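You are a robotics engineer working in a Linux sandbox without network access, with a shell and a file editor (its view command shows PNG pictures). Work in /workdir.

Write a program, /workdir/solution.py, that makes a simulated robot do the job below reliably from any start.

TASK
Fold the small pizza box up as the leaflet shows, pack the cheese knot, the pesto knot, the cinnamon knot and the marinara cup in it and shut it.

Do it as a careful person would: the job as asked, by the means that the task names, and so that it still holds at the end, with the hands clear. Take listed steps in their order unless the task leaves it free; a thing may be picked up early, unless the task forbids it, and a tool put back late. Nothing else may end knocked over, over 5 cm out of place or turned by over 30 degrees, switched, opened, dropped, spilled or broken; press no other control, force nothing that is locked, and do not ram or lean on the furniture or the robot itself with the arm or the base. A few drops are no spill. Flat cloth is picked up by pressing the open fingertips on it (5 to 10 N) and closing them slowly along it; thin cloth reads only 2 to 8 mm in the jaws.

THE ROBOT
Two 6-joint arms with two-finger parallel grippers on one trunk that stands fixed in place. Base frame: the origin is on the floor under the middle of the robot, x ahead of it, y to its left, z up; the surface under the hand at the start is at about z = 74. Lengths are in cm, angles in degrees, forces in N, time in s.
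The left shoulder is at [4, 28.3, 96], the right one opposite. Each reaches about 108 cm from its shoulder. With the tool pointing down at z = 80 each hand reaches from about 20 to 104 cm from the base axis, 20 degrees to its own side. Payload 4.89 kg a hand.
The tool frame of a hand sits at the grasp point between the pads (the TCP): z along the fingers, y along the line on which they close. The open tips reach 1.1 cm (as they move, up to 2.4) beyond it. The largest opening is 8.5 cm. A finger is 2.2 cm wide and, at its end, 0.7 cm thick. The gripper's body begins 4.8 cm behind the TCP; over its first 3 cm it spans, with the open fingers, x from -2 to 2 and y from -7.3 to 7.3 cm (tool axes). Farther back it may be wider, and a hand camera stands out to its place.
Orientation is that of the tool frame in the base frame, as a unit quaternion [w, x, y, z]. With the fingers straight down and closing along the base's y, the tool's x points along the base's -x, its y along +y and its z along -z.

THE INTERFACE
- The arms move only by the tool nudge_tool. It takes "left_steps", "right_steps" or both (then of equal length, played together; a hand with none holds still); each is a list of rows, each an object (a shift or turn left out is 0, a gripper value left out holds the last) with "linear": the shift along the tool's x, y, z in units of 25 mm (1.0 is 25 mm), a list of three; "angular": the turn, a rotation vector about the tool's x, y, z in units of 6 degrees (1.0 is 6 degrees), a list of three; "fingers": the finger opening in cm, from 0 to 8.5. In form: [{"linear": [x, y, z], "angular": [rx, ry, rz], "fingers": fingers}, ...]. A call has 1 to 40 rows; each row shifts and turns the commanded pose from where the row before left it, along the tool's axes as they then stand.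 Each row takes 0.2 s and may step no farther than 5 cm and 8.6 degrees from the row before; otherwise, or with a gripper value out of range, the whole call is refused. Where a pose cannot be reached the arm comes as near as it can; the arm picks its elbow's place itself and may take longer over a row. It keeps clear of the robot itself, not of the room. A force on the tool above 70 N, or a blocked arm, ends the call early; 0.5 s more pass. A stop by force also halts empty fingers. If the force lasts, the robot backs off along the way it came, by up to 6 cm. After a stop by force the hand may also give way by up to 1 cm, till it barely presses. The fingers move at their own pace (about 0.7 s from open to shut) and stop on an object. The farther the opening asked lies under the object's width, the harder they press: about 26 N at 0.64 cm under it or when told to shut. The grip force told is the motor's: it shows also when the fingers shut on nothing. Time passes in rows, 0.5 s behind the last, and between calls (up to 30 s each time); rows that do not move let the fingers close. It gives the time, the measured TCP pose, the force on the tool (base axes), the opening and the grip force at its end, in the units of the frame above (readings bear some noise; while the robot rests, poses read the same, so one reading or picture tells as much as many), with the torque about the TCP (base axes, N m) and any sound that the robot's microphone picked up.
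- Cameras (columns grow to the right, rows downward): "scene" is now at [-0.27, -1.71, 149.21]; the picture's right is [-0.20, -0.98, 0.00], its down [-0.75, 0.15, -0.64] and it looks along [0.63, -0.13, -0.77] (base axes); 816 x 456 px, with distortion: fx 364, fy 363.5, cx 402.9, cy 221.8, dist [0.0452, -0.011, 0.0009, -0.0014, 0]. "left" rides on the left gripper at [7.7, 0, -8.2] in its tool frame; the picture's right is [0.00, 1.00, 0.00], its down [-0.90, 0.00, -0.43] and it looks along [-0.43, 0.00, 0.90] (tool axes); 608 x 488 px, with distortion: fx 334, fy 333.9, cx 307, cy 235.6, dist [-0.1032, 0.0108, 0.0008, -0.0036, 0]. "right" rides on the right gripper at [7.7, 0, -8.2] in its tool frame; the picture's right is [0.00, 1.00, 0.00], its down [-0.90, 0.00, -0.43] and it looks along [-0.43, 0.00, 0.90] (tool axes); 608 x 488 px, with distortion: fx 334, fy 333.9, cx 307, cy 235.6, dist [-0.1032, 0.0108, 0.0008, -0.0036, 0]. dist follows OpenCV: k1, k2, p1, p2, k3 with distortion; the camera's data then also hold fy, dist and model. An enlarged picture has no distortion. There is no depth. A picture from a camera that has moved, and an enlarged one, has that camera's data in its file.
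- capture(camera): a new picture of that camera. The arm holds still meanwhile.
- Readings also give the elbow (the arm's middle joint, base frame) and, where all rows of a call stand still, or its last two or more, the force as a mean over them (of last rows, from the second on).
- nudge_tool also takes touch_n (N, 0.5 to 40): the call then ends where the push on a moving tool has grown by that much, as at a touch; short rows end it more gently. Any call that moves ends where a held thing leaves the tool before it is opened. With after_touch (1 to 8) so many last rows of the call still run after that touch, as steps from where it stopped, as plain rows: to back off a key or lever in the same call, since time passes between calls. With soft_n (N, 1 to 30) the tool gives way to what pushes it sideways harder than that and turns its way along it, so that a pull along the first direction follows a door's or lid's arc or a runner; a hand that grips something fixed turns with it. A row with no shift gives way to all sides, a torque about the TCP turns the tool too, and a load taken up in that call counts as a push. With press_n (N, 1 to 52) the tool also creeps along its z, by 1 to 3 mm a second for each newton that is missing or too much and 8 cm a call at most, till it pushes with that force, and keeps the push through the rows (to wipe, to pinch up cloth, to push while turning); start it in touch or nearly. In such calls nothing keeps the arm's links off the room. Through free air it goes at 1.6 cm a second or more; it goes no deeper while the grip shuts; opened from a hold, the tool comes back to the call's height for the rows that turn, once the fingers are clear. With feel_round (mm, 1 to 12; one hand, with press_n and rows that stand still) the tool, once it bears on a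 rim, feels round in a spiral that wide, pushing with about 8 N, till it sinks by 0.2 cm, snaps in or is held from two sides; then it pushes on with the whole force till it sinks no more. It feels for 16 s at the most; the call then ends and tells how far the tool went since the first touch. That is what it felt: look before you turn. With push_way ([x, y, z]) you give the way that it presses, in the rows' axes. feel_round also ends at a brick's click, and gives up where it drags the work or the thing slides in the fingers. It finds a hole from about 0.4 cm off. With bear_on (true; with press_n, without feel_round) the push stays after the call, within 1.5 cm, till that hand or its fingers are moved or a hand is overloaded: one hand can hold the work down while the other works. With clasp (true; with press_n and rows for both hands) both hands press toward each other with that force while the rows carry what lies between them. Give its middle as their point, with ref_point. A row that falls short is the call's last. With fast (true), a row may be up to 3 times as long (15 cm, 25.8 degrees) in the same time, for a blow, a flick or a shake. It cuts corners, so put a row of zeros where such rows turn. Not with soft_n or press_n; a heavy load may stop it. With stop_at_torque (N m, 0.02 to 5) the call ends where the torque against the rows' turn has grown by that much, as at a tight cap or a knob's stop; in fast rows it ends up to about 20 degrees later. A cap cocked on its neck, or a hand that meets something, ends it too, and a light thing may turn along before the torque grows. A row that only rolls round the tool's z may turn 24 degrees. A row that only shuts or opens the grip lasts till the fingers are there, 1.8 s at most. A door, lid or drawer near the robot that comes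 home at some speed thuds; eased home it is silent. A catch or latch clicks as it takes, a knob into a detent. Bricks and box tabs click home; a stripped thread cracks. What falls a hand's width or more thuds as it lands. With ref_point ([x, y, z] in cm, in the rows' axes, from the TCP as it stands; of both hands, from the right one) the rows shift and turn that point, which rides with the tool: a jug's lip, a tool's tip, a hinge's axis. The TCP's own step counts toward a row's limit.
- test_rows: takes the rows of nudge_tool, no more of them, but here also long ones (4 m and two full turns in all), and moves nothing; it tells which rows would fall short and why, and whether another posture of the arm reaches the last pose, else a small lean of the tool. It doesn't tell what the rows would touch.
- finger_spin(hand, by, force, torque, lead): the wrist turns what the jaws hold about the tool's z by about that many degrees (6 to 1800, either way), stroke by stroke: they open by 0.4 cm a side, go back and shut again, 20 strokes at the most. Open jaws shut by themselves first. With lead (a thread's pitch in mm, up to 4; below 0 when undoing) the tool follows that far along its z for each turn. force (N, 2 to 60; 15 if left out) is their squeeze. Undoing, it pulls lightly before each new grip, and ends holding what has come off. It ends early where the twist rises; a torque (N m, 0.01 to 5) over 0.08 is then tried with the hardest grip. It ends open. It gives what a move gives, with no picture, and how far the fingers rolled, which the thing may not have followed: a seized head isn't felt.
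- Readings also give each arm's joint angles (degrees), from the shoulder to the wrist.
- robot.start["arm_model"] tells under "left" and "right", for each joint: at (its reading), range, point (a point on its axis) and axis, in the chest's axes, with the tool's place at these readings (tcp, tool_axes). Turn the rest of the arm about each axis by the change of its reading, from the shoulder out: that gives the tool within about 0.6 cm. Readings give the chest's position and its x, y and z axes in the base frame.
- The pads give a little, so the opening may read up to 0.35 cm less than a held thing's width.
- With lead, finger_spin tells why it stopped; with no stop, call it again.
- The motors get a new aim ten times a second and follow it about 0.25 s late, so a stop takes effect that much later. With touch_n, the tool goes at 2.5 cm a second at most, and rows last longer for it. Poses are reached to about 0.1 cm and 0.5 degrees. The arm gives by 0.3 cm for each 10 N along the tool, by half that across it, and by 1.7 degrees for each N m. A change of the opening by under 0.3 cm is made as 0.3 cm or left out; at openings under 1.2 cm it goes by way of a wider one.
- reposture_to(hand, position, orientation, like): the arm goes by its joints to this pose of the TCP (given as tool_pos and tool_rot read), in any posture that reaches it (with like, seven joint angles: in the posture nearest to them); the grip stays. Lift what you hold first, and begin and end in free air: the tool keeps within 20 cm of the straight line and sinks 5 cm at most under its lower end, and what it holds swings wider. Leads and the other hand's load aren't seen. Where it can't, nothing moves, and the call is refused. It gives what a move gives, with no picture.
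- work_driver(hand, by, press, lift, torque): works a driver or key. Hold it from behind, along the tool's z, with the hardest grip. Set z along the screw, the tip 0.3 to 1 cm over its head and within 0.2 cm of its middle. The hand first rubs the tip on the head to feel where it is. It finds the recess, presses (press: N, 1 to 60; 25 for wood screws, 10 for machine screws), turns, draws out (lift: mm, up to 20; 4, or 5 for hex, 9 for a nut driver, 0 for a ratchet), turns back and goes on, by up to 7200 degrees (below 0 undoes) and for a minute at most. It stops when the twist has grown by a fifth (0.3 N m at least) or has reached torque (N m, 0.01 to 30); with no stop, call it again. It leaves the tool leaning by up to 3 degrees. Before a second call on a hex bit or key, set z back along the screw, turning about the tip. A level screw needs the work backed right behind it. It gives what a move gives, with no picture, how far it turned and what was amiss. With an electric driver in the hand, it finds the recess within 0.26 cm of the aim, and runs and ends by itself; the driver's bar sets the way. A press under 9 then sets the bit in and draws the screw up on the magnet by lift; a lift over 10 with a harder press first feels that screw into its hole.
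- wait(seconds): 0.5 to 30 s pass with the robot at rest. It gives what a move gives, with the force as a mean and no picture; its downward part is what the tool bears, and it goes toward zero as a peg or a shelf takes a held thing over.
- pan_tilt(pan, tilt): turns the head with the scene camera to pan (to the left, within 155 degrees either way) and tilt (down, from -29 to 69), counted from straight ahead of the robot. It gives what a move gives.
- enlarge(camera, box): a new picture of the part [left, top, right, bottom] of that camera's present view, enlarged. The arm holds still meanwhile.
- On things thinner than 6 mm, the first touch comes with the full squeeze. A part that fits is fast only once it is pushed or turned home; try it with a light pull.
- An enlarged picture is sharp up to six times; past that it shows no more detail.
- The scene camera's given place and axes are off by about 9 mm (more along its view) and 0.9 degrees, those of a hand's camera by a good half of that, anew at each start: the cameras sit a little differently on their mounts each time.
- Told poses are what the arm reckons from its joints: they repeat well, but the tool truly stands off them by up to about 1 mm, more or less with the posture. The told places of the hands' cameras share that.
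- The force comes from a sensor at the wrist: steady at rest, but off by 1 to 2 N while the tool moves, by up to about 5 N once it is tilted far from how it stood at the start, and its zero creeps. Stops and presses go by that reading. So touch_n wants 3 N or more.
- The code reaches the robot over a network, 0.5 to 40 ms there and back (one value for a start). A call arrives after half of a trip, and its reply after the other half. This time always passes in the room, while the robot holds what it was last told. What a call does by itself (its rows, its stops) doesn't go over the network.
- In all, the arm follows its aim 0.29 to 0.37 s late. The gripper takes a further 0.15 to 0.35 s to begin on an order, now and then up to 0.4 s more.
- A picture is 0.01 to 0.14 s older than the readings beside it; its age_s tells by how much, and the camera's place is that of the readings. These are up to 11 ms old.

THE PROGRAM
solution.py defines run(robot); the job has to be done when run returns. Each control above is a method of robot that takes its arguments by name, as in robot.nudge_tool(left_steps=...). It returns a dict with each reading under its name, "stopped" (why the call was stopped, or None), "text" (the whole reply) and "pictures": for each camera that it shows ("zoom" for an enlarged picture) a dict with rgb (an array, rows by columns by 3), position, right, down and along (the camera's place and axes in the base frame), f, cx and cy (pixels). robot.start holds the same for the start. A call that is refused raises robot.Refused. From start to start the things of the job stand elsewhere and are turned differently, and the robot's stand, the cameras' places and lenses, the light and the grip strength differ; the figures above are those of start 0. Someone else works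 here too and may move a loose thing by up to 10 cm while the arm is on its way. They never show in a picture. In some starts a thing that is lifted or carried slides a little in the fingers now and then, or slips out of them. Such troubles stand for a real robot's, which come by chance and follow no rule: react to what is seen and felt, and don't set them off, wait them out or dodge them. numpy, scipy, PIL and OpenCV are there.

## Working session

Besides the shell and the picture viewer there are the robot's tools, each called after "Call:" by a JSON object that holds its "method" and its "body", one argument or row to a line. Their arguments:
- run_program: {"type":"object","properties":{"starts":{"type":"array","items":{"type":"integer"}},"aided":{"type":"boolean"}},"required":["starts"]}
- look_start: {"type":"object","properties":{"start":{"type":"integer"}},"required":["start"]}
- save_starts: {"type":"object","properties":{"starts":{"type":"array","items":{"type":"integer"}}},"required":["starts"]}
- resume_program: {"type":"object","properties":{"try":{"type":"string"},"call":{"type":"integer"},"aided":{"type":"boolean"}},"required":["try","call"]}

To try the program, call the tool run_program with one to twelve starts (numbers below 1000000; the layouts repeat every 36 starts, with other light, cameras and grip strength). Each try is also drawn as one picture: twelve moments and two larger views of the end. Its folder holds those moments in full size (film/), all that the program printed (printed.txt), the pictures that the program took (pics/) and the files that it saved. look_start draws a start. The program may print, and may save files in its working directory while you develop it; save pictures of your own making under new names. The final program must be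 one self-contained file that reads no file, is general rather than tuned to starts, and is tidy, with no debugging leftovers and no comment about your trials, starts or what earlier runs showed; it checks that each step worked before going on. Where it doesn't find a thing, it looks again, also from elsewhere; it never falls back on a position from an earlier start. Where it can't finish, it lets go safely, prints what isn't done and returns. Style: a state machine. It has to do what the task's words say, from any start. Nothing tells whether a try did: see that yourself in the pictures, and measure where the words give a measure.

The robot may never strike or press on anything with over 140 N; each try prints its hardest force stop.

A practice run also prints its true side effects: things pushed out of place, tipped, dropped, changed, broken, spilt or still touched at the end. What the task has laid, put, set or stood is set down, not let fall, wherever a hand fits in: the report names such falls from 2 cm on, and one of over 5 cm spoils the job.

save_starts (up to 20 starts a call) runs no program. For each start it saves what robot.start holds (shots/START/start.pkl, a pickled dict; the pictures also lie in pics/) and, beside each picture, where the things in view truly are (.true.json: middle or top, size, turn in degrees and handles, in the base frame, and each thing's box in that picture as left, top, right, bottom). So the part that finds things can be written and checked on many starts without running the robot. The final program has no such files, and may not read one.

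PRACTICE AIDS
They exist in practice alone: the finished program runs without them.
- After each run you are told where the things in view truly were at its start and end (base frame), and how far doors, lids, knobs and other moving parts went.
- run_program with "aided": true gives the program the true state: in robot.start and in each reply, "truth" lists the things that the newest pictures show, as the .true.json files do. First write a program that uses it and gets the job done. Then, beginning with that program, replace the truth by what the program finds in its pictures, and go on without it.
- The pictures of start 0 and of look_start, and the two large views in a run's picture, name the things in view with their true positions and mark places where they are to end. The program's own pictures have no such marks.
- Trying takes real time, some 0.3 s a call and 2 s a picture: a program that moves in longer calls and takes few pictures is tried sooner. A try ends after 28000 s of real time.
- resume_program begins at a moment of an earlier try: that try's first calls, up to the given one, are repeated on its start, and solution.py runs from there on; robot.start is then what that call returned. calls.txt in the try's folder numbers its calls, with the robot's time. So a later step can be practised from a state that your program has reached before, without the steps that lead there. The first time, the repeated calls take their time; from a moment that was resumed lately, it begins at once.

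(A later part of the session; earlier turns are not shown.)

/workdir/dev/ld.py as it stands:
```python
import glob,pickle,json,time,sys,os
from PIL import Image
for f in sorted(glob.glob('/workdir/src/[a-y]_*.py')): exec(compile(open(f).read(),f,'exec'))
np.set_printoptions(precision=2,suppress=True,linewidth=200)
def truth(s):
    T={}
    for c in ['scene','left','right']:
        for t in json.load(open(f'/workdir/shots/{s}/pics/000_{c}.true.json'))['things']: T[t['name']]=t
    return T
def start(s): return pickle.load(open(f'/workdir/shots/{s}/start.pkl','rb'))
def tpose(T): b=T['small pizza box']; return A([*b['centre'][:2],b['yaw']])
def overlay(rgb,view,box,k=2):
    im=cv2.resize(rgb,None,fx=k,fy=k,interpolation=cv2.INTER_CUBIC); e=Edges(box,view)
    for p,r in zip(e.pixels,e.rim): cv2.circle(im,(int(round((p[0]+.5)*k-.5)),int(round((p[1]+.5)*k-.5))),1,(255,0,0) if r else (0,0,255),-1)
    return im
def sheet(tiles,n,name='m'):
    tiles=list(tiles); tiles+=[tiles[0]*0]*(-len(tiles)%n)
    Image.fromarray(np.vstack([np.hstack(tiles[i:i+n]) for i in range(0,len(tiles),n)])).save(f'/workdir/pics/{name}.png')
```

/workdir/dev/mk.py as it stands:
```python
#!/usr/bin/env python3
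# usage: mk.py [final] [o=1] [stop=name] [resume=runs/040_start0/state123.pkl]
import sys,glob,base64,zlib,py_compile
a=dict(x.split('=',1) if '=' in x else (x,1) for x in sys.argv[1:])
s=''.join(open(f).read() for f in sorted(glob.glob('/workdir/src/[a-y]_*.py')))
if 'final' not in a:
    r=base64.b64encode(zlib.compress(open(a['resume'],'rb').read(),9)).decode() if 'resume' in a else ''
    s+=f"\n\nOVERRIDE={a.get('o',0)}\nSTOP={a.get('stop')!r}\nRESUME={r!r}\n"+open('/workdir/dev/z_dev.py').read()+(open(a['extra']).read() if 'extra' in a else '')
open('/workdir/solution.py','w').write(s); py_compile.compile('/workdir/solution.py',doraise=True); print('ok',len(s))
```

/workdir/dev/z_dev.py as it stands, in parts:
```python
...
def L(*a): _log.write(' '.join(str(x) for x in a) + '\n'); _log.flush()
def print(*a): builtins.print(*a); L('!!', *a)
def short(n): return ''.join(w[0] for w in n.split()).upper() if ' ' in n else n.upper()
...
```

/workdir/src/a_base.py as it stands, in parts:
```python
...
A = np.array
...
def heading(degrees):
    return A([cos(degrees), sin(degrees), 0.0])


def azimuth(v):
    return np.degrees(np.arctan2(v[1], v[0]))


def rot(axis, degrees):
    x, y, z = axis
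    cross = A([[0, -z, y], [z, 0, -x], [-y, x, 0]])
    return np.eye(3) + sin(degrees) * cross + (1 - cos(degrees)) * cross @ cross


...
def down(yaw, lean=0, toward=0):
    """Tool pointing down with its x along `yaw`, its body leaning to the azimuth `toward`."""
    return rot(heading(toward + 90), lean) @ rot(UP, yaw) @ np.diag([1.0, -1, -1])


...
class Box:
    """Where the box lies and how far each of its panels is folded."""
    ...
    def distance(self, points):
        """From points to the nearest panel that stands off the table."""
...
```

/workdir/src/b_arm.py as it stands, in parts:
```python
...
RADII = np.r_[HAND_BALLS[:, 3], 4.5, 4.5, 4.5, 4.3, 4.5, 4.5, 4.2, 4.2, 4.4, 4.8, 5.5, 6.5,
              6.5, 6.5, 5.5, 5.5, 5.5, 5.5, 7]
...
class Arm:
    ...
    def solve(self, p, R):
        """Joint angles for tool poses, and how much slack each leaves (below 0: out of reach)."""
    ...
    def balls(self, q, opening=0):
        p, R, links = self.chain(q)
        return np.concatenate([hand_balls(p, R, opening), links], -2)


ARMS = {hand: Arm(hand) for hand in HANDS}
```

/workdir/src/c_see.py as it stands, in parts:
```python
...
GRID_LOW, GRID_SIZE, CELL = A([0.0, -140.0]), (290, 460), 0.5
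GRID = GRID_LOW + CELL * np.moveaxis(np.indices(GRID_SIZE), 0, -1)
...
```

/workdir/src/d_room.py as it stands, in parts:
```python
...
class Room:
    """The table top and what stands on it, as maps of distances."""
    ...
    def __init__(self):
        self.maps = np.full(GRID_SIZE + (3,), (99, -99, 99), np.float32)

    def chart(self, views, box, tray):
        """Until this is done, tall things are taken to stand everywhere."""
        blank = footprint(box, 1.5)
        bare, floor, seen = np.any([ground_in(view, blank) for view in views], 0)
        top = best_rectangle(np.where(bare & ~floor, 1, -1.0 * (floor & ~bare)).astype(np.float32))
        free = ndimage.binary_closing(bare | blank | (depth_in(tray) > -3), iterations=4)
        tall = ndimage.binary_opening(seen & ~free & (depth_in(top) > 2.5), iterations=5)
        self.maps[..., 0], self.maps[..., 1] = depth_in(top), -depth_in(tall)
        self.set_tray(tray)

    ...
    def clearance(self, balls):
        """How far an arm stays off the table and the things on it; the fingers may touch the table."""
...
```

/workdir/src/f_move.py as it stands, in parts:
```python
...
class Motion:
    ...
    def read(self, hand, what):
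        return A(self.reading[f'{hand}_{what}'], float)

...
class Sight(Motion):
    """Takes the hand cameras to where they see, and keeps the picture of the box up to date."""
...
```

Call:
{"method": "run_program", "body": {
  "starts": [0,2,4,12,29,30],
  "aided": true
}}

```text
start 0: the program ran to its end; ended at 0 s after 0 calls; force stops 0; side effects: none; picture: runs/040_start0/film.png
truly, at the start (base frame, cm): small pizza box middle [78.5, -23.0, 74.1], turned -136.0 degrees; cheese knot middle [51.6, 12.8, 75.7], turned -92.0 degrees; small pizza box inside top [78.6, -23.1, 74.3], turned -136.0 degrees; pesto knot middle [51.3, 4.4, 75.7], turned -42.0 degrees; cinnamon knot middle [60.0, 12.6, 75.7], turned 8.0 degrees; marinara cup middle [59.7, 4.2, 75.7], turned -92.0 degrees; small pizza box right front ear middle [61.6, -22.2, 74.1], turned to -0.0 degrees (shut 90.0, open 0.0); order tray middle [55.6, 8.5, 74.6], turned -92.0 degrees; small pizza box inner wall middle [66.1, -10.0, 74.1], turned to 0.0 degrees (shut 90.0, open 0.0); small pizza box wall top middle [68.1, -12.1, 74.1], turned to -0.0 degrees (shut 90.0, open 0.0); small pizza box front wall middle [70.1, -14.1, 74.1], turned to -0.0 degrees (shut 90.0, open 0.0); small pizza box right side middle [70.0, -31.1, 74.1], turned to 0.0 degrees (shut 90.0, open 0.0); small pizza box left front ear middle [78.5, -6.1, 74.1], turned to -0.0 degrees (shut 90.0, open 0.0)
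truly, at the end (base frame, cm): small pizza box middle [78.5, -23.0, 74.1], turned -136.0 degrees; cheese knot middle [51.6, 12.8, 75.7], turned -92.0 degrees; small pizza box inside top [78.6, -23.1, 74.3], turned -136.0 degrees; pesto knot middle [51.3, 4.4, 75.7], turned -42.0 degrees; cinnamon knot middle [60.0, 12.6, 75.7], turned 8.0 degrees; marinara cup middle [59.7, 4.2, 75.7], turned -92.0 degrees; small pizza box right front ear middle [61.6, -22.2, 74.1], turned to -0.0 degrees (shut 90.0, open 0.0); order tray middle [55.6, 8.5, 74.6], turned -92.0 degrees; small pizza box inner wall middle [66.1, -10.0, 74.1], turned to 0.0 degrees (shut 90.0, open 0.0); small pizza box wall top middle [68.1, -12.1, 74.1], turned to -0.0 degrees (shut 90.0, open 0.0); small pizza box front wall middle [70.1, -14.1, 74.1], turned to -0.0 degrees (shut 90.0, open 0.0); small pizza box right side middle [70.0, -31.1, 74.1], turned to 0.0 degrees (shut 90.0, open 0.0); small pizza box left front ear middle [78.5, -6.1, 74.1], turned to -0.0 degrees (shut 90.0, open 0.0)
truly, parts that move: small pizza box right front ear turns from 90 (shut) to 0 (open) degrees: -0 at the start, -0 to -0 on the way, -0 at the end; small pizza box inner wall turns from 90 (shut) to 0 (open) degrees: 0 at the start, 0 to 0 on the way, 0 at the end; small pizza box wall top turns from 90 (shut) to 0 (open) degrees: -0 at the start, -0 to -0 on the way, -0 at the end; small pizza box front wall turns from 90 (shut) to 0 (open) degrees: -0 at the start, -0 to -0 on the way, -0 at the end; small pizza box right side turns from 90 (shut) to 0 (open) degrees: 0 at the start, 0 to 0 on the way, 0 at the end; small pizza box left front ear turns from 90 (shut) to 0 (open) degrees: -0 at the start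, -0 to -0 on the way, -0 at the end
find blank: the blank is not to be seen
find blank: the blank is not to be seen
find blank: the blank is not to be seen
find blank: the blank is not to be seen
find blank: the blank is not to be seen
find blank: the blank is not to be seen
find blank: the blank is not to be seen
find blank: the blank is not to be seen
find blank: the blank is not to be seen
find blank: the blank is not to be seen
find blank: the blank is not to be seen
find blank: the blank is not to be seen
find blank: the blank is not to be seen
find blank: the blank is not to be seen
find blank: the blank is not to be seen
Not done: right side, left side, right front ear, left front ear, right back ear, left back ear, front, right wing, left wing, flap, lift, raise, cheese knot, pesto knot, cinnamon knot, marinara cup, shut

start 2: the program ran to its end; ended at 23 s after 15 calls; force stops 0; side effects: none; picture: runs/040_start2/film.png
truly, at the start (base frame, cm): small pizza box middle [48.3, -68.1, 74.1], turned -137.0 degrees; cheese knot middle [53.9, -9.1, 75.7], turned -138.0 degrees; small pizza box inside top [48.4, -68.2, 74.3], turned -137.0 degrees; pesto knot middle [47.7, -14.8, 75.7], turned -88.0 degrees; cinnamon knot middle [59.5, -15.4, 75.7], turned -38.0 degrees; marinara cup middle [53.3, -21.0, 75.7], turned -138.0 degrees; small pizza box front wall middle [40.0, -59.2, 74.1], turned to -0.0 degrees (shut 90.0, open 0.0); small pizza box wall top middle [38.0, -57.0, 74.1], turned to -0.0 degrees (shut 90.0, open 0.0); order tray middle [53.6, -15.1, 74.6], turned -138.0 degrees; small pizza box inner wall middle [36.1, -55.0, 74.1], turned to -0.0 degrees (shut 90.0, open 0.0); small pizza box left front ear middle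 [48.5, -51.2, 74.1], turned to -0.0 degrees (shut 90.0, open 0.0); small pizza box right front ear middle [31.4, -67.1, 74.1], turned to -0.0 degrees (shut 90.0, open 0.0); small pizza box left side middle [56.9, -60.2, 74.1], turned to 0.0 degrees (shut 90.0, open 0.0); small pizza box right side middle [39.7, -76.1, 74.1], turned to 0.0 degrees (shut 90.0, open 0.0); small pizza box back wall middle [56.6, -77.1, 74.1], turned to -0.0 degrees (shut 90.0, open 0.0); small pizza box left back ear middle [65.2, -69.1, 74.1], turned to 0.0 degrees (shut 90.0, open 0.0)
truly, at the end (base frame, cm): small pizza box middle [48.3, -68.1, 74.1], turned -137.0 degrees; cheese knot middle [53.9, -9.1, 75.7], turned -138.0 degrees; small pizza box inside top [48.4, -68.2, 74.3], turned -137.0 degrees; pesto knot middle [47.7, -14.8, 75.7], turned -88.0 degrees; cinnamon knot middle [59.5, -15.4, 75.7], turned -38.0 degrees; marinara cup middle [53.3, -21.0, 75.7], turned -138.0 degrees; small pizza box front wall middle [40.0, -59.2, 74.1], turned to -0.0 degrees (shut 90.0, open 0.0); small pizza box wall top middle [38.0, -57.0, 74.1], turned to -0.0 degrees (shut 90.0, open 0.0); order tray middle [53.6, -15.1, 74.6], turned -138.0 degrees; small pizza box inner wall middle [36.1, -55.0, 74.1], turned to -0.0 degrees (shut 90.0, open 0.0); small pizza box left front ear middle [48.5, -51.2, 74.1], turned to -0.0 degrees (shut 90.0, open 0.0); small pizza box right front ear middle [31.4, -67.1, 74.1], turned to -0.0 degrees (shut 90.0, open 0.0); small pizza box left side middle [56.9, -60.2, 74.1], turned to 0.0 degrees (shut 90.0, open 0.0); small pizza box right side middle [39.7, -76.1, 74.1], turned to 0.0 degrees (shut 90.0, open 0.0); small pizza box back wall middle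 [56.6, -77.1, 74.1], turned to -0.0 degrees (shut 90.0, open 0.0); small pizza box left back ear middle [65.2, -69.1, 74.1], turned to 0.0 degrees (shut 90.0, open 0.0)
truly, parts that move: small pizza box front wall turns from 90 (shut) to 0 (open) degrees: -0 at the start, -0 to -0 on the way, -0 at the end; small pizza box wall top turns from 90 (shut) to 0 (open) degrees: -0 at the start, -0 to -0 on the way, -0 at the end; small pizza box inner wall turns from 90 (shut) to 0 (open) degrees: -0 at the start, -0 to -0 on the way, -0 at the end; small pizza box left front ear turns from 90 (shut) to 0 (open) degrees: -0 at the start, -0 to -0 on the way, -0 at the end; small pizza box right front ear turns from 90 (shut) to 0 (open) degrees: -0 at the start, -0 to -0 on the way, -0 at the end; small pizza box left side turns from 90 (shut) to 0 (open) degrees: 0 at the start, 0 to 0 on the way, 0 at the end; small pizza box right side turns from 90 (shut) to 0 (open) degrees: 0 at the start, 0 to 0 on the way, 0 at the end; small pizza box back wall turns from 90 (shut) to 0 (open) degrees: -0 at the start, -0 to -0 on the way, -0 at the end
find blank: the blank is not to be seen
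find blank: the blank is not to be seen
find blank: the blank is not to be seen
find blank: the blank is not to be seen
find blank: the blank is not to be seen
find blank: the blank is not to be seen
find blank: the blank is not to be seen
find blank: the blank is not to be seen
find blank: the blank is not to be seen
find blank: the blank is not to be seen
find blank: the blank is not to be seen
find blank: the blank is not to be seen
find blank: the blank is not to be seen
find blank: the blank is not to be seen
find blank: the blank is not to be seen
Not done: right side, left side, right front ear, left front ear, right back ear, left back ear, front, right wing, left wing, flap, lift, raise, cheese knot, pesto knot, cinnamon knot, marinara cup, shut

start 4: the program ran to its end; ended at 0 s after 0 calls; force stops 0; side effects: none; picture: runs/040_start4/film.png
truly, at the start (base frame, cm): small pizza box middle [79.4, -19.2, 74.1], turned 178.0 degrees; cheese knot middle [72.0, 12.1, 75.7], turned 6.0 degrees; small pizza box inside top [79.4, -19.4, 74.3], turned 178.0 degrees; pesto knot middle [80.4, 12.9, 75.7], turned 56.0 degrees; cinnamon knot middle [71.2, 20.5, 75.7], turned 106.0 degrees; marinara cup middle [79.6, 21.3, 75.7], turned 6.0 degrees; small pizza box right side middle [67.7, -18.8, 74.1], turned to 0.0 degrees (shut 90.0, open 0.0); small pizza box right back ear middle [67.3, -31.0, 74.1], turned to 0.0 degrees (shut 90.0, open 0.0); small pizza box right front ear middle [68.1, -6.6, 74.1], turned to -0.0 degrees (shut 90.0, open 0.0); small pizza box back wall middle [79.0, -31.4, 74.1], turned to -0.0 degrees (shut 90.0, open 0.0); small pizza box front wall middle [79.8, -7.0, 74.1], turned to -0.0 degrees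 (shut 90.0, open 0.0); small pizza box wall top middle [79.8, -4.1, 74.1], turned to -0.0 degrees (shut 90.0, open 0.0); small pizza box right lid wing middle [67.9, -43.1, 74.1], turned to 0.0 degrees (shut 90.0, open 0.0); order tray middle [75.8, 16.7, 74.6], turned 6.0 degrees; small pizza box inner wall middle [79.9, -1.3, 74.1], turned to -0.0 degrees (shut 90.0, open 0.0); small pizza box left side middle [91.1, -19.6, 74.1], turned to 0.0 degrees (shut 90.0, open 0.0)
truly, at the end (base frame, cm): small pizza box middle [79.4, -19.2, 74.1], turned 178.0 degrees; cheese knot middle [72.0, 12.1, 75.7], turned 6.0 degrees; small pizza box inside top [79.4, -19.4, 74.3], turned 178.0 degrees; pesto knot middle [80.4, 12.9, 75.7], turned 56.0 degrees; cinnamon knot middle [71.2, 20.5, 75.7], turned 106.0 degrees; marinara cup middle [79.6, 21.3, 75.7], turned 6.0 degrees; small pizza box right side middle [67.7, -18.8, 74.1], turned to 0.0 degrees (shut 90.0, open 0.0); small pizza box right back ear middle [67.3, -31.0, 74.1], turned to 0.0 degrees (shut 90.0, open 0.0); small pizza box right front ear middle [68.1, -6.6, 74.1], turned to -0.0 degrees (shut 90.0, open 0.0); small pizza box back wall middle [79.0, -31.4, 74.1], turned to -0.0 degrees (shut 90.0, open 0.0); small pizza box front wall middle [79.8, -7.0, 74.1], turned to -0.0 degrees (shut 90.0, open 0.0); small pizza box wall top middle [79.8, -4.1, 74.1], turned to -0.0 degrees (shut 90.0, open 0.0); small pizza box right lid wing middle [67.9, -43.1, 74.1], turned to 0.0 degrees (shut 90.0, open 0.0); order tray middle [75.8, 16.7, 74.6], turned 6.0 degrees; small pizza box inner wall middle [79.9, -1.3, 74.1], turned to -0.0 degrees (shut 90.0, open 0.0); small pizza box left side middle [91.1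, -19.6, 74.1], turned to 0.0 degrees (shut 90.0, open 0.0)
truly, parts that move: small pizza box right side turns from 90 (shut) to 0 (open) degrees: 0 at the start, 0 to 0 on the way, 0 at the end; small pizza box right back ear turns from 90 (shut) to 0 (open) degrees: 0 at the start, 0 to 0 on the way, 0 at the end; small pizza box right front ear turns from 90 (shut) to 0 (open) degrees: -0 at the start, -0 to -0 on the way, -0 at the end; small pizza box back wall turns from 90 (shut) to 0 (open) degrees: -0 at the start, -0 to -0 on the way, -0 at the end; small pizza box front wall turns from 90 (shut) to 0 (open) degrees: -0 at the start, -0 to -0 on the way, -0 at the end; small pizza box wall top turns from 90 (shut) to 0 (open) degrees: -0 at the start, -0 to -0 on the way, -0 at the end; small pizza box right lid wing turns from 90 (shut) to 0 (open) degrees: 0 at the start, 0 to 0 on the way, 0 at the end; small pizza box inner wall turns from 90 (shut) to 0 (open) degrees: -0 at the start, -0 to -0 on the way, -0 at the end
find blank: the blank is not to be seen
find blank: the blank is not to be seen
find blank: the blank is not to be seen
find blank: the blank is not to be seen
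find blank: the blank is not to be seen
find blank: the blank is not to be seen
find blank: the blank is not to be seen
find blank: the blank is not to be seen
find blank: the blank is not to be seen
find blank: the blank is not to be seen
find blank: the blank is not to be seen
find blank: the blank is not to be seen
find blank: the blank is not to be seen
find blank: the blank is not to be seen
find blank: the blank is not to be seen
Not done: right side, left side, right front ear, left front ear, right back ear, left back ear, front, right wing, left wing, flap, lift, raise, cheese knot, pesto knot, cinnamon knot, marinara cup, shut

start 12: the program ran to its end; ended at 0 s after 0 calls; force stops 0; side effects: none; picture: runs/040_start12/film.png
truly, at the start (base frame, cm): small pizza box middle [75.9, -18.8, 74.1], turned -127.0 degrees; cheese knot middle [43.5, 26.0, 75.7], turned -57.0 degrees; small pizza box inside top [76.0, -18.9, 74.3], turned -127.0 degrees; pesto knot middle [48.1, 18.9, 75.7], turned -7.0 degrees; cinnamon knot middle [50.6, 30.6, 75.7], turned 43.0 degrees; marinara cup middle [55.1, 23.5, 75.7], turned -57.0 degrees; small pizza box right front ear middle [59.0, -20.7, 74.1], turned to -0.0 degrees (shut 90.0, open 0.0); small pizza box inner wall middle [61.5, -7.9, 74.1], turned to -0.0 degrees (shut 90.0, open 0.0); small pizza box wall top middle [63.8, -9.6, 74.1], turned to -0.0 degrees (shut 90.0, open 0.0); small pizza box front wall middle [66.1, -11.4, 74.1], turned to -0.0 degrees (shut 90.0, open 0.0); small pizza box right side middle [68.8, -28.1, 74.1], turned to 0.0 degrees (shut 90.0, open 0.0); order tray middle [49.3, 24.7, 74.6], turned -57.0 degrees; small pizza box left front ear middle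 [73.2, -2.0, 74.1], turned to -0.0 degrees (shut 90.0, open 0.0); small pizza box right back ear middle [78.5, -35.4, 74.1], turned to 0.0 degrees (shut 90.0, open 0.0)
truly, at the end (base frame, cm): small pizza box middle [75.9, -18.8, 74.1], turned -127.0 degrees; cheese knot middle [43.5, 26.0, 75.7], turned -57.0 degrees; small pizza box inside top [76.0, -18.9, 74.3], turned -127.0 degrees; pesto knot middle [48.1, 18.9, 75.7], turned -7.0 degrees; cinnamon knot middle [50.6, 30.6, 75.7], turned 43.0 degrees; marinara cup middle [55.1, 23.5, 75.7], turned -57.0 degrees; small pizza box right front ear middle [59.0, -20.7, 74.1], turned to -0.0 degrees (shut 90.0, open 0.0); small pizza box inner wall middle [61.5, -7.9, 74.1], turned to -0.0 degrees (shut 90.0, open 0.0); small pizza box wall top middle [63.8, -9.6, 74.1], turned to -0.0 degrees (shut 90.0, open 0.0); small pizza box front wall middle [66.1, -11.4, 74.1], turned to -0.0 degrees (shut 90.0, open 0.0); small pizza box right side middle [68.8, -28.1, 74.1], turned to 0.0 degrees (shut 90.0, open 0.0); order tray middle [49.3, 24.7, 74.6], turned -57.0 degrees; small pizza box left front ear middle [73.2, -2.0, 74.1], turned to -0.0 degrees (shut 90.0, open 0.0); small pizza box right back ear middle [78.5, -35.4, 74.1], turned to 0.0 degrees (shut 90.0, open 0.0)
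truly, parts that move: small pizza box right front ear turns from 90 (shut) to 0 (open) degrees: -0 at the start, -0 to -0 on the way, -0 at the end; small pizza box inner wall turns from 90 (shut) to 0 (open) degrees: -0 at the start, -0 to -0 on the way, -0 at the end; small pizza box wall top turns from 90 (shut) to 0 (open) degrees: -0 at the start, -0 to -0 on the way, -0 at the end; small pizza box front wall turns from 90 (shut) to 0 (open) degrees: -0 at the start, -0 to -0 on the way, -0 at the end; small pizza box right side turns from 90 (shut) to 0 (open) degrees: 0 at the start, 0 to 0 on the way, 0 at the end; small pizza box left front ear turns from 90 (shut) to 0 (open) degrees: -0 at the start, -0 to -0 on the way, -0 at the end; small pizza box right back ear turns from 90 (shut) to 0 (open) degrees: 0 at the start, 0 to 0 on the way, 0 at the end
find blank: the blank is not to be seen
find blank: the blank is not to be seen
find blank: the blank is not to be seen
find blank: the blank is not to be seen
find blank: the blank is not to be seen
find blank: the blank is not to be seen
find blank: the blank is not to be seen
find blank: the blank is not to be seen
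find blank: the blank is not to be seen
find blank: the blank is not to be seen
find blank: the blank is not to be seen
find blank: the blank is not to be seen
find blank: the blank is not to be seen
find blank: the blank is not to be seen
find blank: the blank is not to be seen
Not done: right side, left side, right front ear, left front ear, right back ear, left back ear, front, right wing, left wing, flap, lift, raise, cheese knot, pesto knot, cinnamon knot, marinara cup, shut

start 29: the program ran to its end; ended at 22 s after 15 calls; force stops 0; side effects: none; picture: runs/040_start29/film.png
truly, at the start (base frame, cm): small pizza box middle [86.1, -20.6, 74.1], turned 43.0 degrees; cheese knot middle [37.8, 20.0, 75.7], turned -51.0 degrees; small pizza box inside top [86.0, -20.5, 74.3], turned 43.0 degrees; pesto knot middle [43.1, 13.5, 75.7], turned -1.0 degrees; cinnamon knot middle [44.4, 25.3, 75.7], turned 49.0 degrees; marinara cup middle [49.6, 18.8, 75.7], turned -51.0 degrees; order tray middle [43.7, 19.4, 74.6], turned -51.0 degrees; small pizza box lid flap middle [62.1, 5.1, 74.1], turned to 0.0 degrees (shut 90.0, open 0.0); small pizza box left lid wing middle [61.7, -10.2, 74.1], turned to 0.0 degrees (shut 90.0, open 0.0); small pizza box left back ear middle [69.3, -19.7, 74.1], turned to 0.0 degrees (shut 90.0, open 0.0); small pizza box right lid wing middle [77.4, 4.4, 74.1], turned to 0.0 degrees (shut 90.0, open 0.0); small pizza box lid middle [69.8, -3.1, 74.1], turned to 0.0 degrees (shut 90.0, open 0.0); box leaflet middle [94.9, 14.5, 87.3], turned -36.0 degrees; small pizza box back wall middle [77.8, -11.7, 74.1], turned to -0.0 degrees (shut 90.0, open 0.0); small pizza box left side middle [77.5, -28.6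, 74.1], turned to 0.0 degrees (shut 90.0, open 0.0)
truly, at the end (base frame, cm): small pizza box middle [86.1, -20.6, 74.1], turned 43.0 degrees; cheese knot middle [37.8, 20.0, 75.7], turned -51.0 degrees; small pizza box inside top [86.0, -20.5, 74.3], turned 43.0 degrees; pesto knot middle [43.1, 13.5, 75.7], turned -1.0 degrees; cinnamon knot middle [44.4, 25.3, 75.7], turned 49.0 degrees; marinara cup middle [49.6, 18.8, 75.7], turned -51.0 degrees; order tray middle [43.7, 19.4, 74.6], turned -51.0 degrees; small pizza box lid flap middle [62.1, 5.1, 74.1], turned to 0.0 degrees (shut 90.0, open 0.0); small pizza box left lid wing middle [61.7, -10.2, 74.1], turned to 0.0 degrees (shut 90.0, open 0.0); small pizza box left back ear middle [69.3, -19.7, 74.1], turned to 0.0 degrees (shut 90.0, open 0.0); small pizza box right lid wing middle [77.4, 4.4, 74.1], turned to 0.0 degrees (shut 90.0, open 0.0); small pizza box lid middle [69.8, -3.1, 74.1], turned to 0.0 degrees (shut 90.0, open 0.0); box leaflet middle [94.9, 14.5, 87.3], turned -36.0 degrees; small pizza box back wall middle [77.8, -11.7, 74.1], turned to -0.0 degrees (shut 90.0, open 0.0); small pizza box left side middle [77.5, -28.6, 74.1], turned to 0.0 degrees (shut 90.0, open 0.0)
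truly, parts that move: small pizza box lid flap turns from 90 (shut) to 0 (open) degrees: 0 at the start, 0 to 0 on the way, 0 at the end; small pizza box left lid wing turns from 90 (shut) to 0 (open) degrees: 0 at the start, 0 to 0 on the way, 0 at the end; small pizza box left back ear turns from 90 (shut) to 0 (open) degrees: 0 at the start, 0 to 0 on the way, 0 at the end; small pizza box right lid wing turns from 90 (shut) to 0 (open) degrees: 0 at the start, 0 to 0 on the way, 0 at the end; small pizza box lid turns from 90 (shut) to 0 (open) degrees: 0 at the start, 0 to 0 on the way, 0 at the end; small pizza box back wall turns from 90 (shut) to 0 (open) degrees: -0 at the start, -0 to -0 on the way, -0 at the end; small pizza box left side turns from 90 (shut) to 0 (open) degrees: 0 at the start, 0 to 0 on the way, 0 at the end
find blank: the blank is not to be seen
find blank: the blank is not to be seen
find blank: the blank is not to be seen
find blank: the blank is not to be seen
find blank: the blank is not to be seen
find blank: the blank is not to be seen
find blank: the blank is not to be seen
find blank: the blank is not to be seen
find blank: the blank is not to be seen
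find blank: the blank is not to be seen
find blank: the blank is not to be seen
find blank: the blank is not to be seen
find blank: the blank is not to be seen
find blank: the blank is not to be seen
find blank: the blank is not to be seen
Not done: right side, left side, right front ear, left front ear, right back ear, left back ear, front, right wing, left wing, flap, lift, raise, cheese knot, pesto knot, cinnamon knot, marinara cup, shut

start 30: the program ran to its end; ended at 22 s after 15 calls; force stops 0; side effects: none; picture: runs/040_start30/film.png
truly, at the start (base frame, cm): small pizza box middle [44.9, -64.5, 74.1], turned -171.0 degrees; cheese knot middle [41.7, -21.6, 75.7], turned 33.0 degrees; small pizza box inside top [44.9, -64.7, 74.3], turned -171.0 degrees; pesto knot middle [48.8, -17.0, 75.7], turned 83.0 degrees; cinnamon knot middle [37.1, -14.5, 75.7], turned 133.0 degrees; marinara cup middle [44.2, -10.0, 75.7], turned 33.0 degrees; order tray middle [42.9, -15.8, 74.6], turned 33.0 degrees; small pizza box inner wall middle [42.1, -46.8, 74.1], turned to -0.0 degrees (shut 90.0, open 0.0); small pizza box wall top middle [42.5, -49.6, 74.1], turned to -0.0 degrees (shut 90.0, open 0.0); small pizza box front wall middle [43.0, -52.4, 74.1], turned to -0.0 degrees (shut 90.0, open 0.0); small pizza box right front ear middle [31.4, -54.2, 74.1], turned to -0.0 degrees (shut 90.0, open 0.0); small pizza box left front ear middle [54.5, -50.6, 74.1], turned to -0.0 degrees (shut 90.0, open 0.0); small pizza box right side middle [33.3, -66.3, 74.1], turned to 0.0 degrees (shut 90.0, open 0.0); small pizza box left side middle [56.5, -62.7, 74.1], turned to 0.0 degrees (shut 90.0, open 0.0); box leaflet middle [77.1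, -52.2, 87.3], turned -103.0 degrees; small pizza box back wall middle [46.8, -76.6, 74.1], turned to -0.0 degrees (shut 90.0, open 0.0)
truly, at the end (base frame, cm): small pizza box middle [44.9, -64.5, 74.1], turned -171.0 degrees; cheese knot middle [41.7, -21.6, 75.7], turned 33.0 degrees; small pizza box inside top [44.9, -64.7, 74.3], turned -171.0 degrees; pesto knot middle [48.8, -17.0, 75.7], turned 83.0 degrees; cinnamon knot middle [37.1, -14.5, 75.7], turned 133.0 degrees; marinara cup middle [44.2, -10.0, 75.7], turned 33.0 degrees; order tray middle [42.9, -15.8, 74.6], turned 33.0 degrees; small pizza box inner wall middle [42.1, -46.8, 74.1], turned to -0.0 degrees (shut 90.0, open 0.0); small pizza box wall top middle [42.5, -49.6, 74.1], turned to -0.0 degrees (shut 90.0, open 0.0); small pizza box front wall middle [43.0, -52.4, 74.1], turned to -0.0 degrees (shut 90.0, open 0.0); small pizza box right front ear middle [31.4, -54.2, 74.1], turned to -0.0 degrees (shut 90.0, open 0.0); small pizza box left front ear middle [54.5, -50.6, 74.1], turned to -0.0 degrees (shut 90.0, open 0.0); small pizza box right side middle [33.3, -66.3, 74.1], turned to 0.0 degrees (shut 90.0, open 0.0); small pizza box left side middle [56.5, -62.7, 74.1], turned to 0.0 degrees (shut 90.0, open 0.0); box leaflet middle [77.1, -52.2, 87.3], turned -103.0 degrees; small pizza box back wall middle [46.8, -76.6, 74.1], turned to -0.0 degrees (shut 90.0, open 0.0)
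truly, parts that move: small pizza box inner wall turns from 90 (shut) to 0 (open) degrees: -0 at the start, -0 to -0 on the way, -0 at the end; small pizza box wall top turns from 90 (shut) to 0 (open) degrees: -0 at the start, -0 to -0 on the way, -0 at the end; small pizza box front wall turns from 90 (shut) to 0 (open) degrees: -0 at the start, -0 to -0 on the way, -0 at the end; small pizza box right front ear turns from 90 (shut) to 0 (open) degrees: -0 at the start, -0 to -0 on the way, -0 at the end; small pizza box left front ear turns from 90 (shut) to 0 (open) degrees: -0 at the start, -0 to -0 on the way, -0 at the end; small pizza box right side turns from 90 (shut) to 0 (open) degrees: 0 at the start, 0 to 0 on the way, 0 at the end; small pizza box left side turns from 90 (shut) to 0 (open) degrees: 0 at the start, 0 to 0 on the way, 0 at the end; small pizza box back wall turns from 90 (shut) to 0 (open) degrees: -0 at the start, -0 to -0 on the way, -0 at the end
find blank: the blank is not to be seen
find blank: the blank is not to be seen
find blank: the blank is not to be seen
find blank: the blank is not to be seen
find blank: the blank is not to be seen
find blank: the blank is not to be seen
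find blank: the blank is not to be seen
find blank: the blank is not to be seen
find blank: the blank is not to be seen
find blank: the blank is not to be seen
find blank: the blank is not to be seen
find blank: the blank is not to be seen
find blank: the blank is not to be seen
find blank: the blank is not to be seen
find blank: the blank is not to be seen
Not done: right side, left side, right front ear, left front ear, right back ear, left back ear, front, right wing, left wing, flap, lift, raise, cheese knot, pesto knot, cinnamon knot, marinara cup, shut
```

```bash
cd /workdir && python3 - <<'E'
exec(open('/workdir/dev/ld.py').read())
room=Room()
for focus in ([49,21,74.],[82,21,74.]):
  focus=A(focus); arm=ARMS['left']
  for lean in (0,12,24,36):
    R = rot(heading(azimuth(arm.base - focus) + 90), lean) @ down(180, 17.5, 360)
    p = focus - R @ (Sight.GAZE * 52 + Sight.CAMERA); q,sl=arm.solve(p,R); b=arm.balls(q,8.5)
    print(p,q,sl,room.clearance(b),(Box().distance(b)-RADII).min())
print(room.maps[0,0],room.maps[5,7])
E
cat runs/040_start2/log.txt | head -20 | cut -c1-150
```

```text
[ 53.92  21.   115.87] [ 7.72 12.25 71.31 66.21 87.69  7.36] 15.28820319426994 -13.0 92.0
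[ 46.01  24.86 115.87] [ 2.09 -7.67 93.53 79.29 84.62  0.97] 21.385275885262303 -13.0 92.0
[ 38.27  28.64 114.04] [ -8.47 -28.15 112.45  86.73  79.13  -9.83] 7.899777818205028 -13.0 92.0
[ 31.05  32.17 110.47] [-34.04 -52.73 126.98  77.71  68.76 -35.79] -4.699518375718245 -13.0 92.0
[ 86.92  21.   115.87] [ 4.89 60.17  0.   42.73 88.53  4.67] -10.661853434689391 -13.0 92.0
[ 78.43  23.35 115.94] [ 2.99 43.42 25.48 63.13 86.57  2.33] 2.008816790140287 -13.0 92.0
[ 70.11  25.64 114.18] [ 0.27 17.34 71.84 94.83 83.71 -0.38] 15.506525423991505 -13.0 92.0
[ 62.32  27.8  110.66] [ -3.71   0.67 100.98 118.3   79.47  -3.62] 19.824998137204574 -13.0 92.0
[ 99. -99.  99.] [ 99. -99.  99.]
!! find blank: the blank is not to be seen
  [1] t=1.7 l n4 tip [56.03 -1.45 22.94] F [ 0.   0.1 -0.2] op 8.53 gf 0.0 | [  48.3  -68.1 -137. ] 
!! find blank: the blank is not to be seen
  [2] t=3.3 l n4 tip [56.03 -1.46 22.94] F [-0.1  0.   0. ] op 8.53 gf 0.0 | [  48.3  -68.1 -137. ] 
!! find blank: the blank is not to be seen
  [3] t=4.8 l n4 tip [56.03 -1.45 22.94] F [ 0.1 -0.1 -0.1] op 8.53 gf 0.1 | [  48.3  -68.1 -137. ] 
!! find blank: the blank is not to be seen
  [4] t=6.3 l n4 tip [56.03 -1.46 22.94] F [-0.2  0.1 -0.2] op 8.53 gf 0.0 | [  48.3  -68.1 -137. ] 
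!! find blank: the blank is not to be seen
  [5] t=7.9 l n4 tip [56.03 -1.46 22.94] F [ 0.  -0.2  0. ] op 8.53 gf 0.1 | [  48.3  -68.1 -137. ] 
!! find blank: the blank is not to be seen
  [6] t=9.4 l n4 tip [56.03 -1.45 22.94] F [ 0.2  0.3 -0.1] op 8.53 gf 0.1 | [  48.3  -68.1 -137. ] 
!! find blank: the blank is not to be seen
  [7] t=10.9 l n4 tip [56.03 -1.46 22.94] F [-0.2  0.  -0.1] op 8.53 gf 0.1 | [  48.3  -68.1 -137. ] 
!! find blank: the blank is not to be seen
  [8] t=12.4 l n4 tip [56.03 -1.46 22.94] F [ 0.1 -0.1 -0.1] op 8.53 gf 0.1 | [  48.3  -68.1 -137. ] 
!! find blank: the blank is not to be seen
  [9] t=14.0 l n4 tip [56.03 -1.45 22.94] F [-0.3  0.  -0.1] op 8.53 gf 0.1 | [  48.3  -68.1 -137. ] 
!! find blank: the blank is not to be seen
  [10] t=15.5 l n4 tip [56.03 -1.46 22.94] F [ 0.1  0.1 -0.1] op 8.53 gf 0.0 | [  48.3  -68.1 -137. ] 
```

```bash
cd /workdir && python3 - <<'E'
p='/workdir/src/d_room.py'; s=open(p).read()
s=s.replace("""        self.maps = np.full(GRID_SIZE + (3,), (99, -99, 99), np.float32)
""","""        self.maps = np.full(GRID_SIZE + (3,), 99, np.float32)
        self.maps[..., 1] = 22 - GRID[..., 0]
""").replace("are taken to stand everywhere.","are taken to stand everywhere ahead of the robot.")
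open(p,'w').write(s)
p='/workdir/dev/z_dev.py'; s=open(p).read()
s=s.replace("def print(*a): builtins.print(*a); L('!!', *a)","def print(*a): L('!!', *a)")
open(p,'w').write(s)
E
dev/mk.py o=1 stop='left side'
cat > dev/lg.sh <<'E'
#!/bin/bash
# summary of logs: lg.sh 041 [pattern]
for d in /workdir/runs/$1*; do echo "#### $d"; grep -E "${2:-^==|^!!|^ ~|^ things|Error|^Traceback|File}" $d/log.txt | sed -E 's/ +/ /g; s/\[ /[/g' | cut -c1-${3:-170}; done
E
chmod +x dev/lg.sh
```

```text
ok 95359
```

Call:
{"method": "run_program", "body": {
  "starts": [30],
  "aided": true
}}

```text
start 30: the program ran to its end; ended at 216 s after 98 calls; force stops 1, the hardest at 70 N; side effects: none; picture: runs/041_start30/film.png
truly, at the start (base frame, cm): small pizza box middle [44.9, -64.5, 74.1], turned -171.0 degrees; cheese knot middle [41.7, -21.6, 75.7], turned 33.0 degrees; small pizza box inside top [44.9, -64.7, 74.3], turned -171.0 degrees; pesto knot middle [48.8, -17.0, 75.7], turned 83.0 degrees; cinnamon knot middle [37.1, -14.5, 75.7], turned 133.0 degrees; marinara cup middle [44.2, -10.0, 75.7], turned 33.0 degrees; order tray middle [42.9, -15.8, 74.6], turned 33.0 degrees; small pizza box inner wall middle [42.1, -46.8, 74.1], turned to -0.0 degrees (shut 90.0, open 0.0); small pizza box wall top middle [42.5, -49.6, 74.1], turned to -0.0 degrees (shut 90.0, open 0.0); small pizza box front wall middle [43.0, -52.4, 74.1], turned to -0.0 degrees (shut 90.0, open 0.0); small pizza box right front ear middle [31.4, -54.2, 74.1], turned to -0.0 degrees (shut 90.0, open 0.0); small pizza box left front ear middle [54.5, -50.6, 74.1], turned to -0.0 degrees (shut 90.0, open 0.0); small pizza box right side middle [33.3, -66.3, 74.1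], turned to 0.0 degrees (shut 90.0, open 0.0); small pizza box left side middle [56.5, -62.7, 74.1], turned to 0.0 degrees (shut 90.0, open 0.0); box leaflet middle [77.1, -52.2, 87.3], turned -103.0 degrees; small pizza box back wall middle [46.8, -76.6, 74.1], turned to -0.0 degrees (shut 90.0, open 0.0)
truly, at the end (base frame, cm): small pizza box middle [44.3, -53.3, 74.2], turned -169.0 degrees; cheese knot middle [41.7, -21.6, 75.7], turned 33.0 degrees; small pizza box inside top [44.4, -53.5, 74.3], turned -169.0 degrees; pesto knot middle [48.8, -17.0, 75.7], turned 83.0 degrees; cinnamon knot middle [37.1, -14.5, 75.7], turned 133.0 degrees; marinara cup middle [44.2, -10.0, 75.7], turned 33.0 degrees; small pizza box left side middle [55.8, -51.1, 74.2], turned to 0.1 degrees (shut 90.0, open 0.0); small pizza box right side middle [35.4, -55.0, 76.7], turned to 91.1 degrees (shut 90.0, open 0.0); small pizza box back wall middle [46.6, -65.3, 74.1], turned to -0.0 degrees (shut 90.0, open 0.0); small pizza box left back ear middle [58.1, -63.1, 74.2], turned to 0.1 degrees (shut 90.0, open 0.0); small pizza box right back ear middle [35.8, -66.7, 76.7], turned to -39.1 degrees (shut 90.0, open 0.0); small pizza box front wall middle [42.0, -41.3, 74.2], turned to 0.0 degrees (shut 90.0, open 0.0); small pizza box left front ear middle [53.5, -39.1, 74.2], turned to 0.1 degrees (shut 90.0, open 0.0); small pizza box right front ear middle [31.4, -44.0, 76.7], turned to -39.1 degrees (shut 90.0, open 0.0); small pizza box wall top middle [41.5, -38.5, 74.2], turned to -0.0 degrees (shut 90.0, open 0.0); box leaflet middle [77.1, -52.2, 87.3], turned -103.0 degrees
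truly, parts that move: small pizza box inner wall turns from 90 (shut) to 0 (open) degrees: -0 at the start, -0 to -0 on the way, -0 at the end; small pizza box wall top turns from 90 (shut) to 0 (open) degrees: -0 at the start, -0 to -0 on the way, -0 at the end; small pizza box front wall turns from 90 (shut) to 0 (open) degrees: -0 at the start, -0 to 0.1 on the way, 0 at the end; small pizza box right front ear turns from 90 (shut) to 0 (open) degrees: -0 at the start, -73.1 to -0 on the way, -39.1 at the end; small pizza box left front ear turns from 90 (shut) to 0 (open) degrees: -0 at the start, -0 to 0.1 on the way, 0.1 at the end; small pizza box right side turns from 90 (shut) to 0 (open) degrees: 0 at the start, 0 to 159.3 on the way, 91.1 at the end; small pizza box left side turns from 90 (shut) to 0 (open) degrees: 0 at the start, 0 to 0.1 on the way, 0.1 at the end; small pizza box back wall turns from 90 (shut) to 0 (open) degrees: -0 at the start, -0 to -0 on the way, -0 at the end
```

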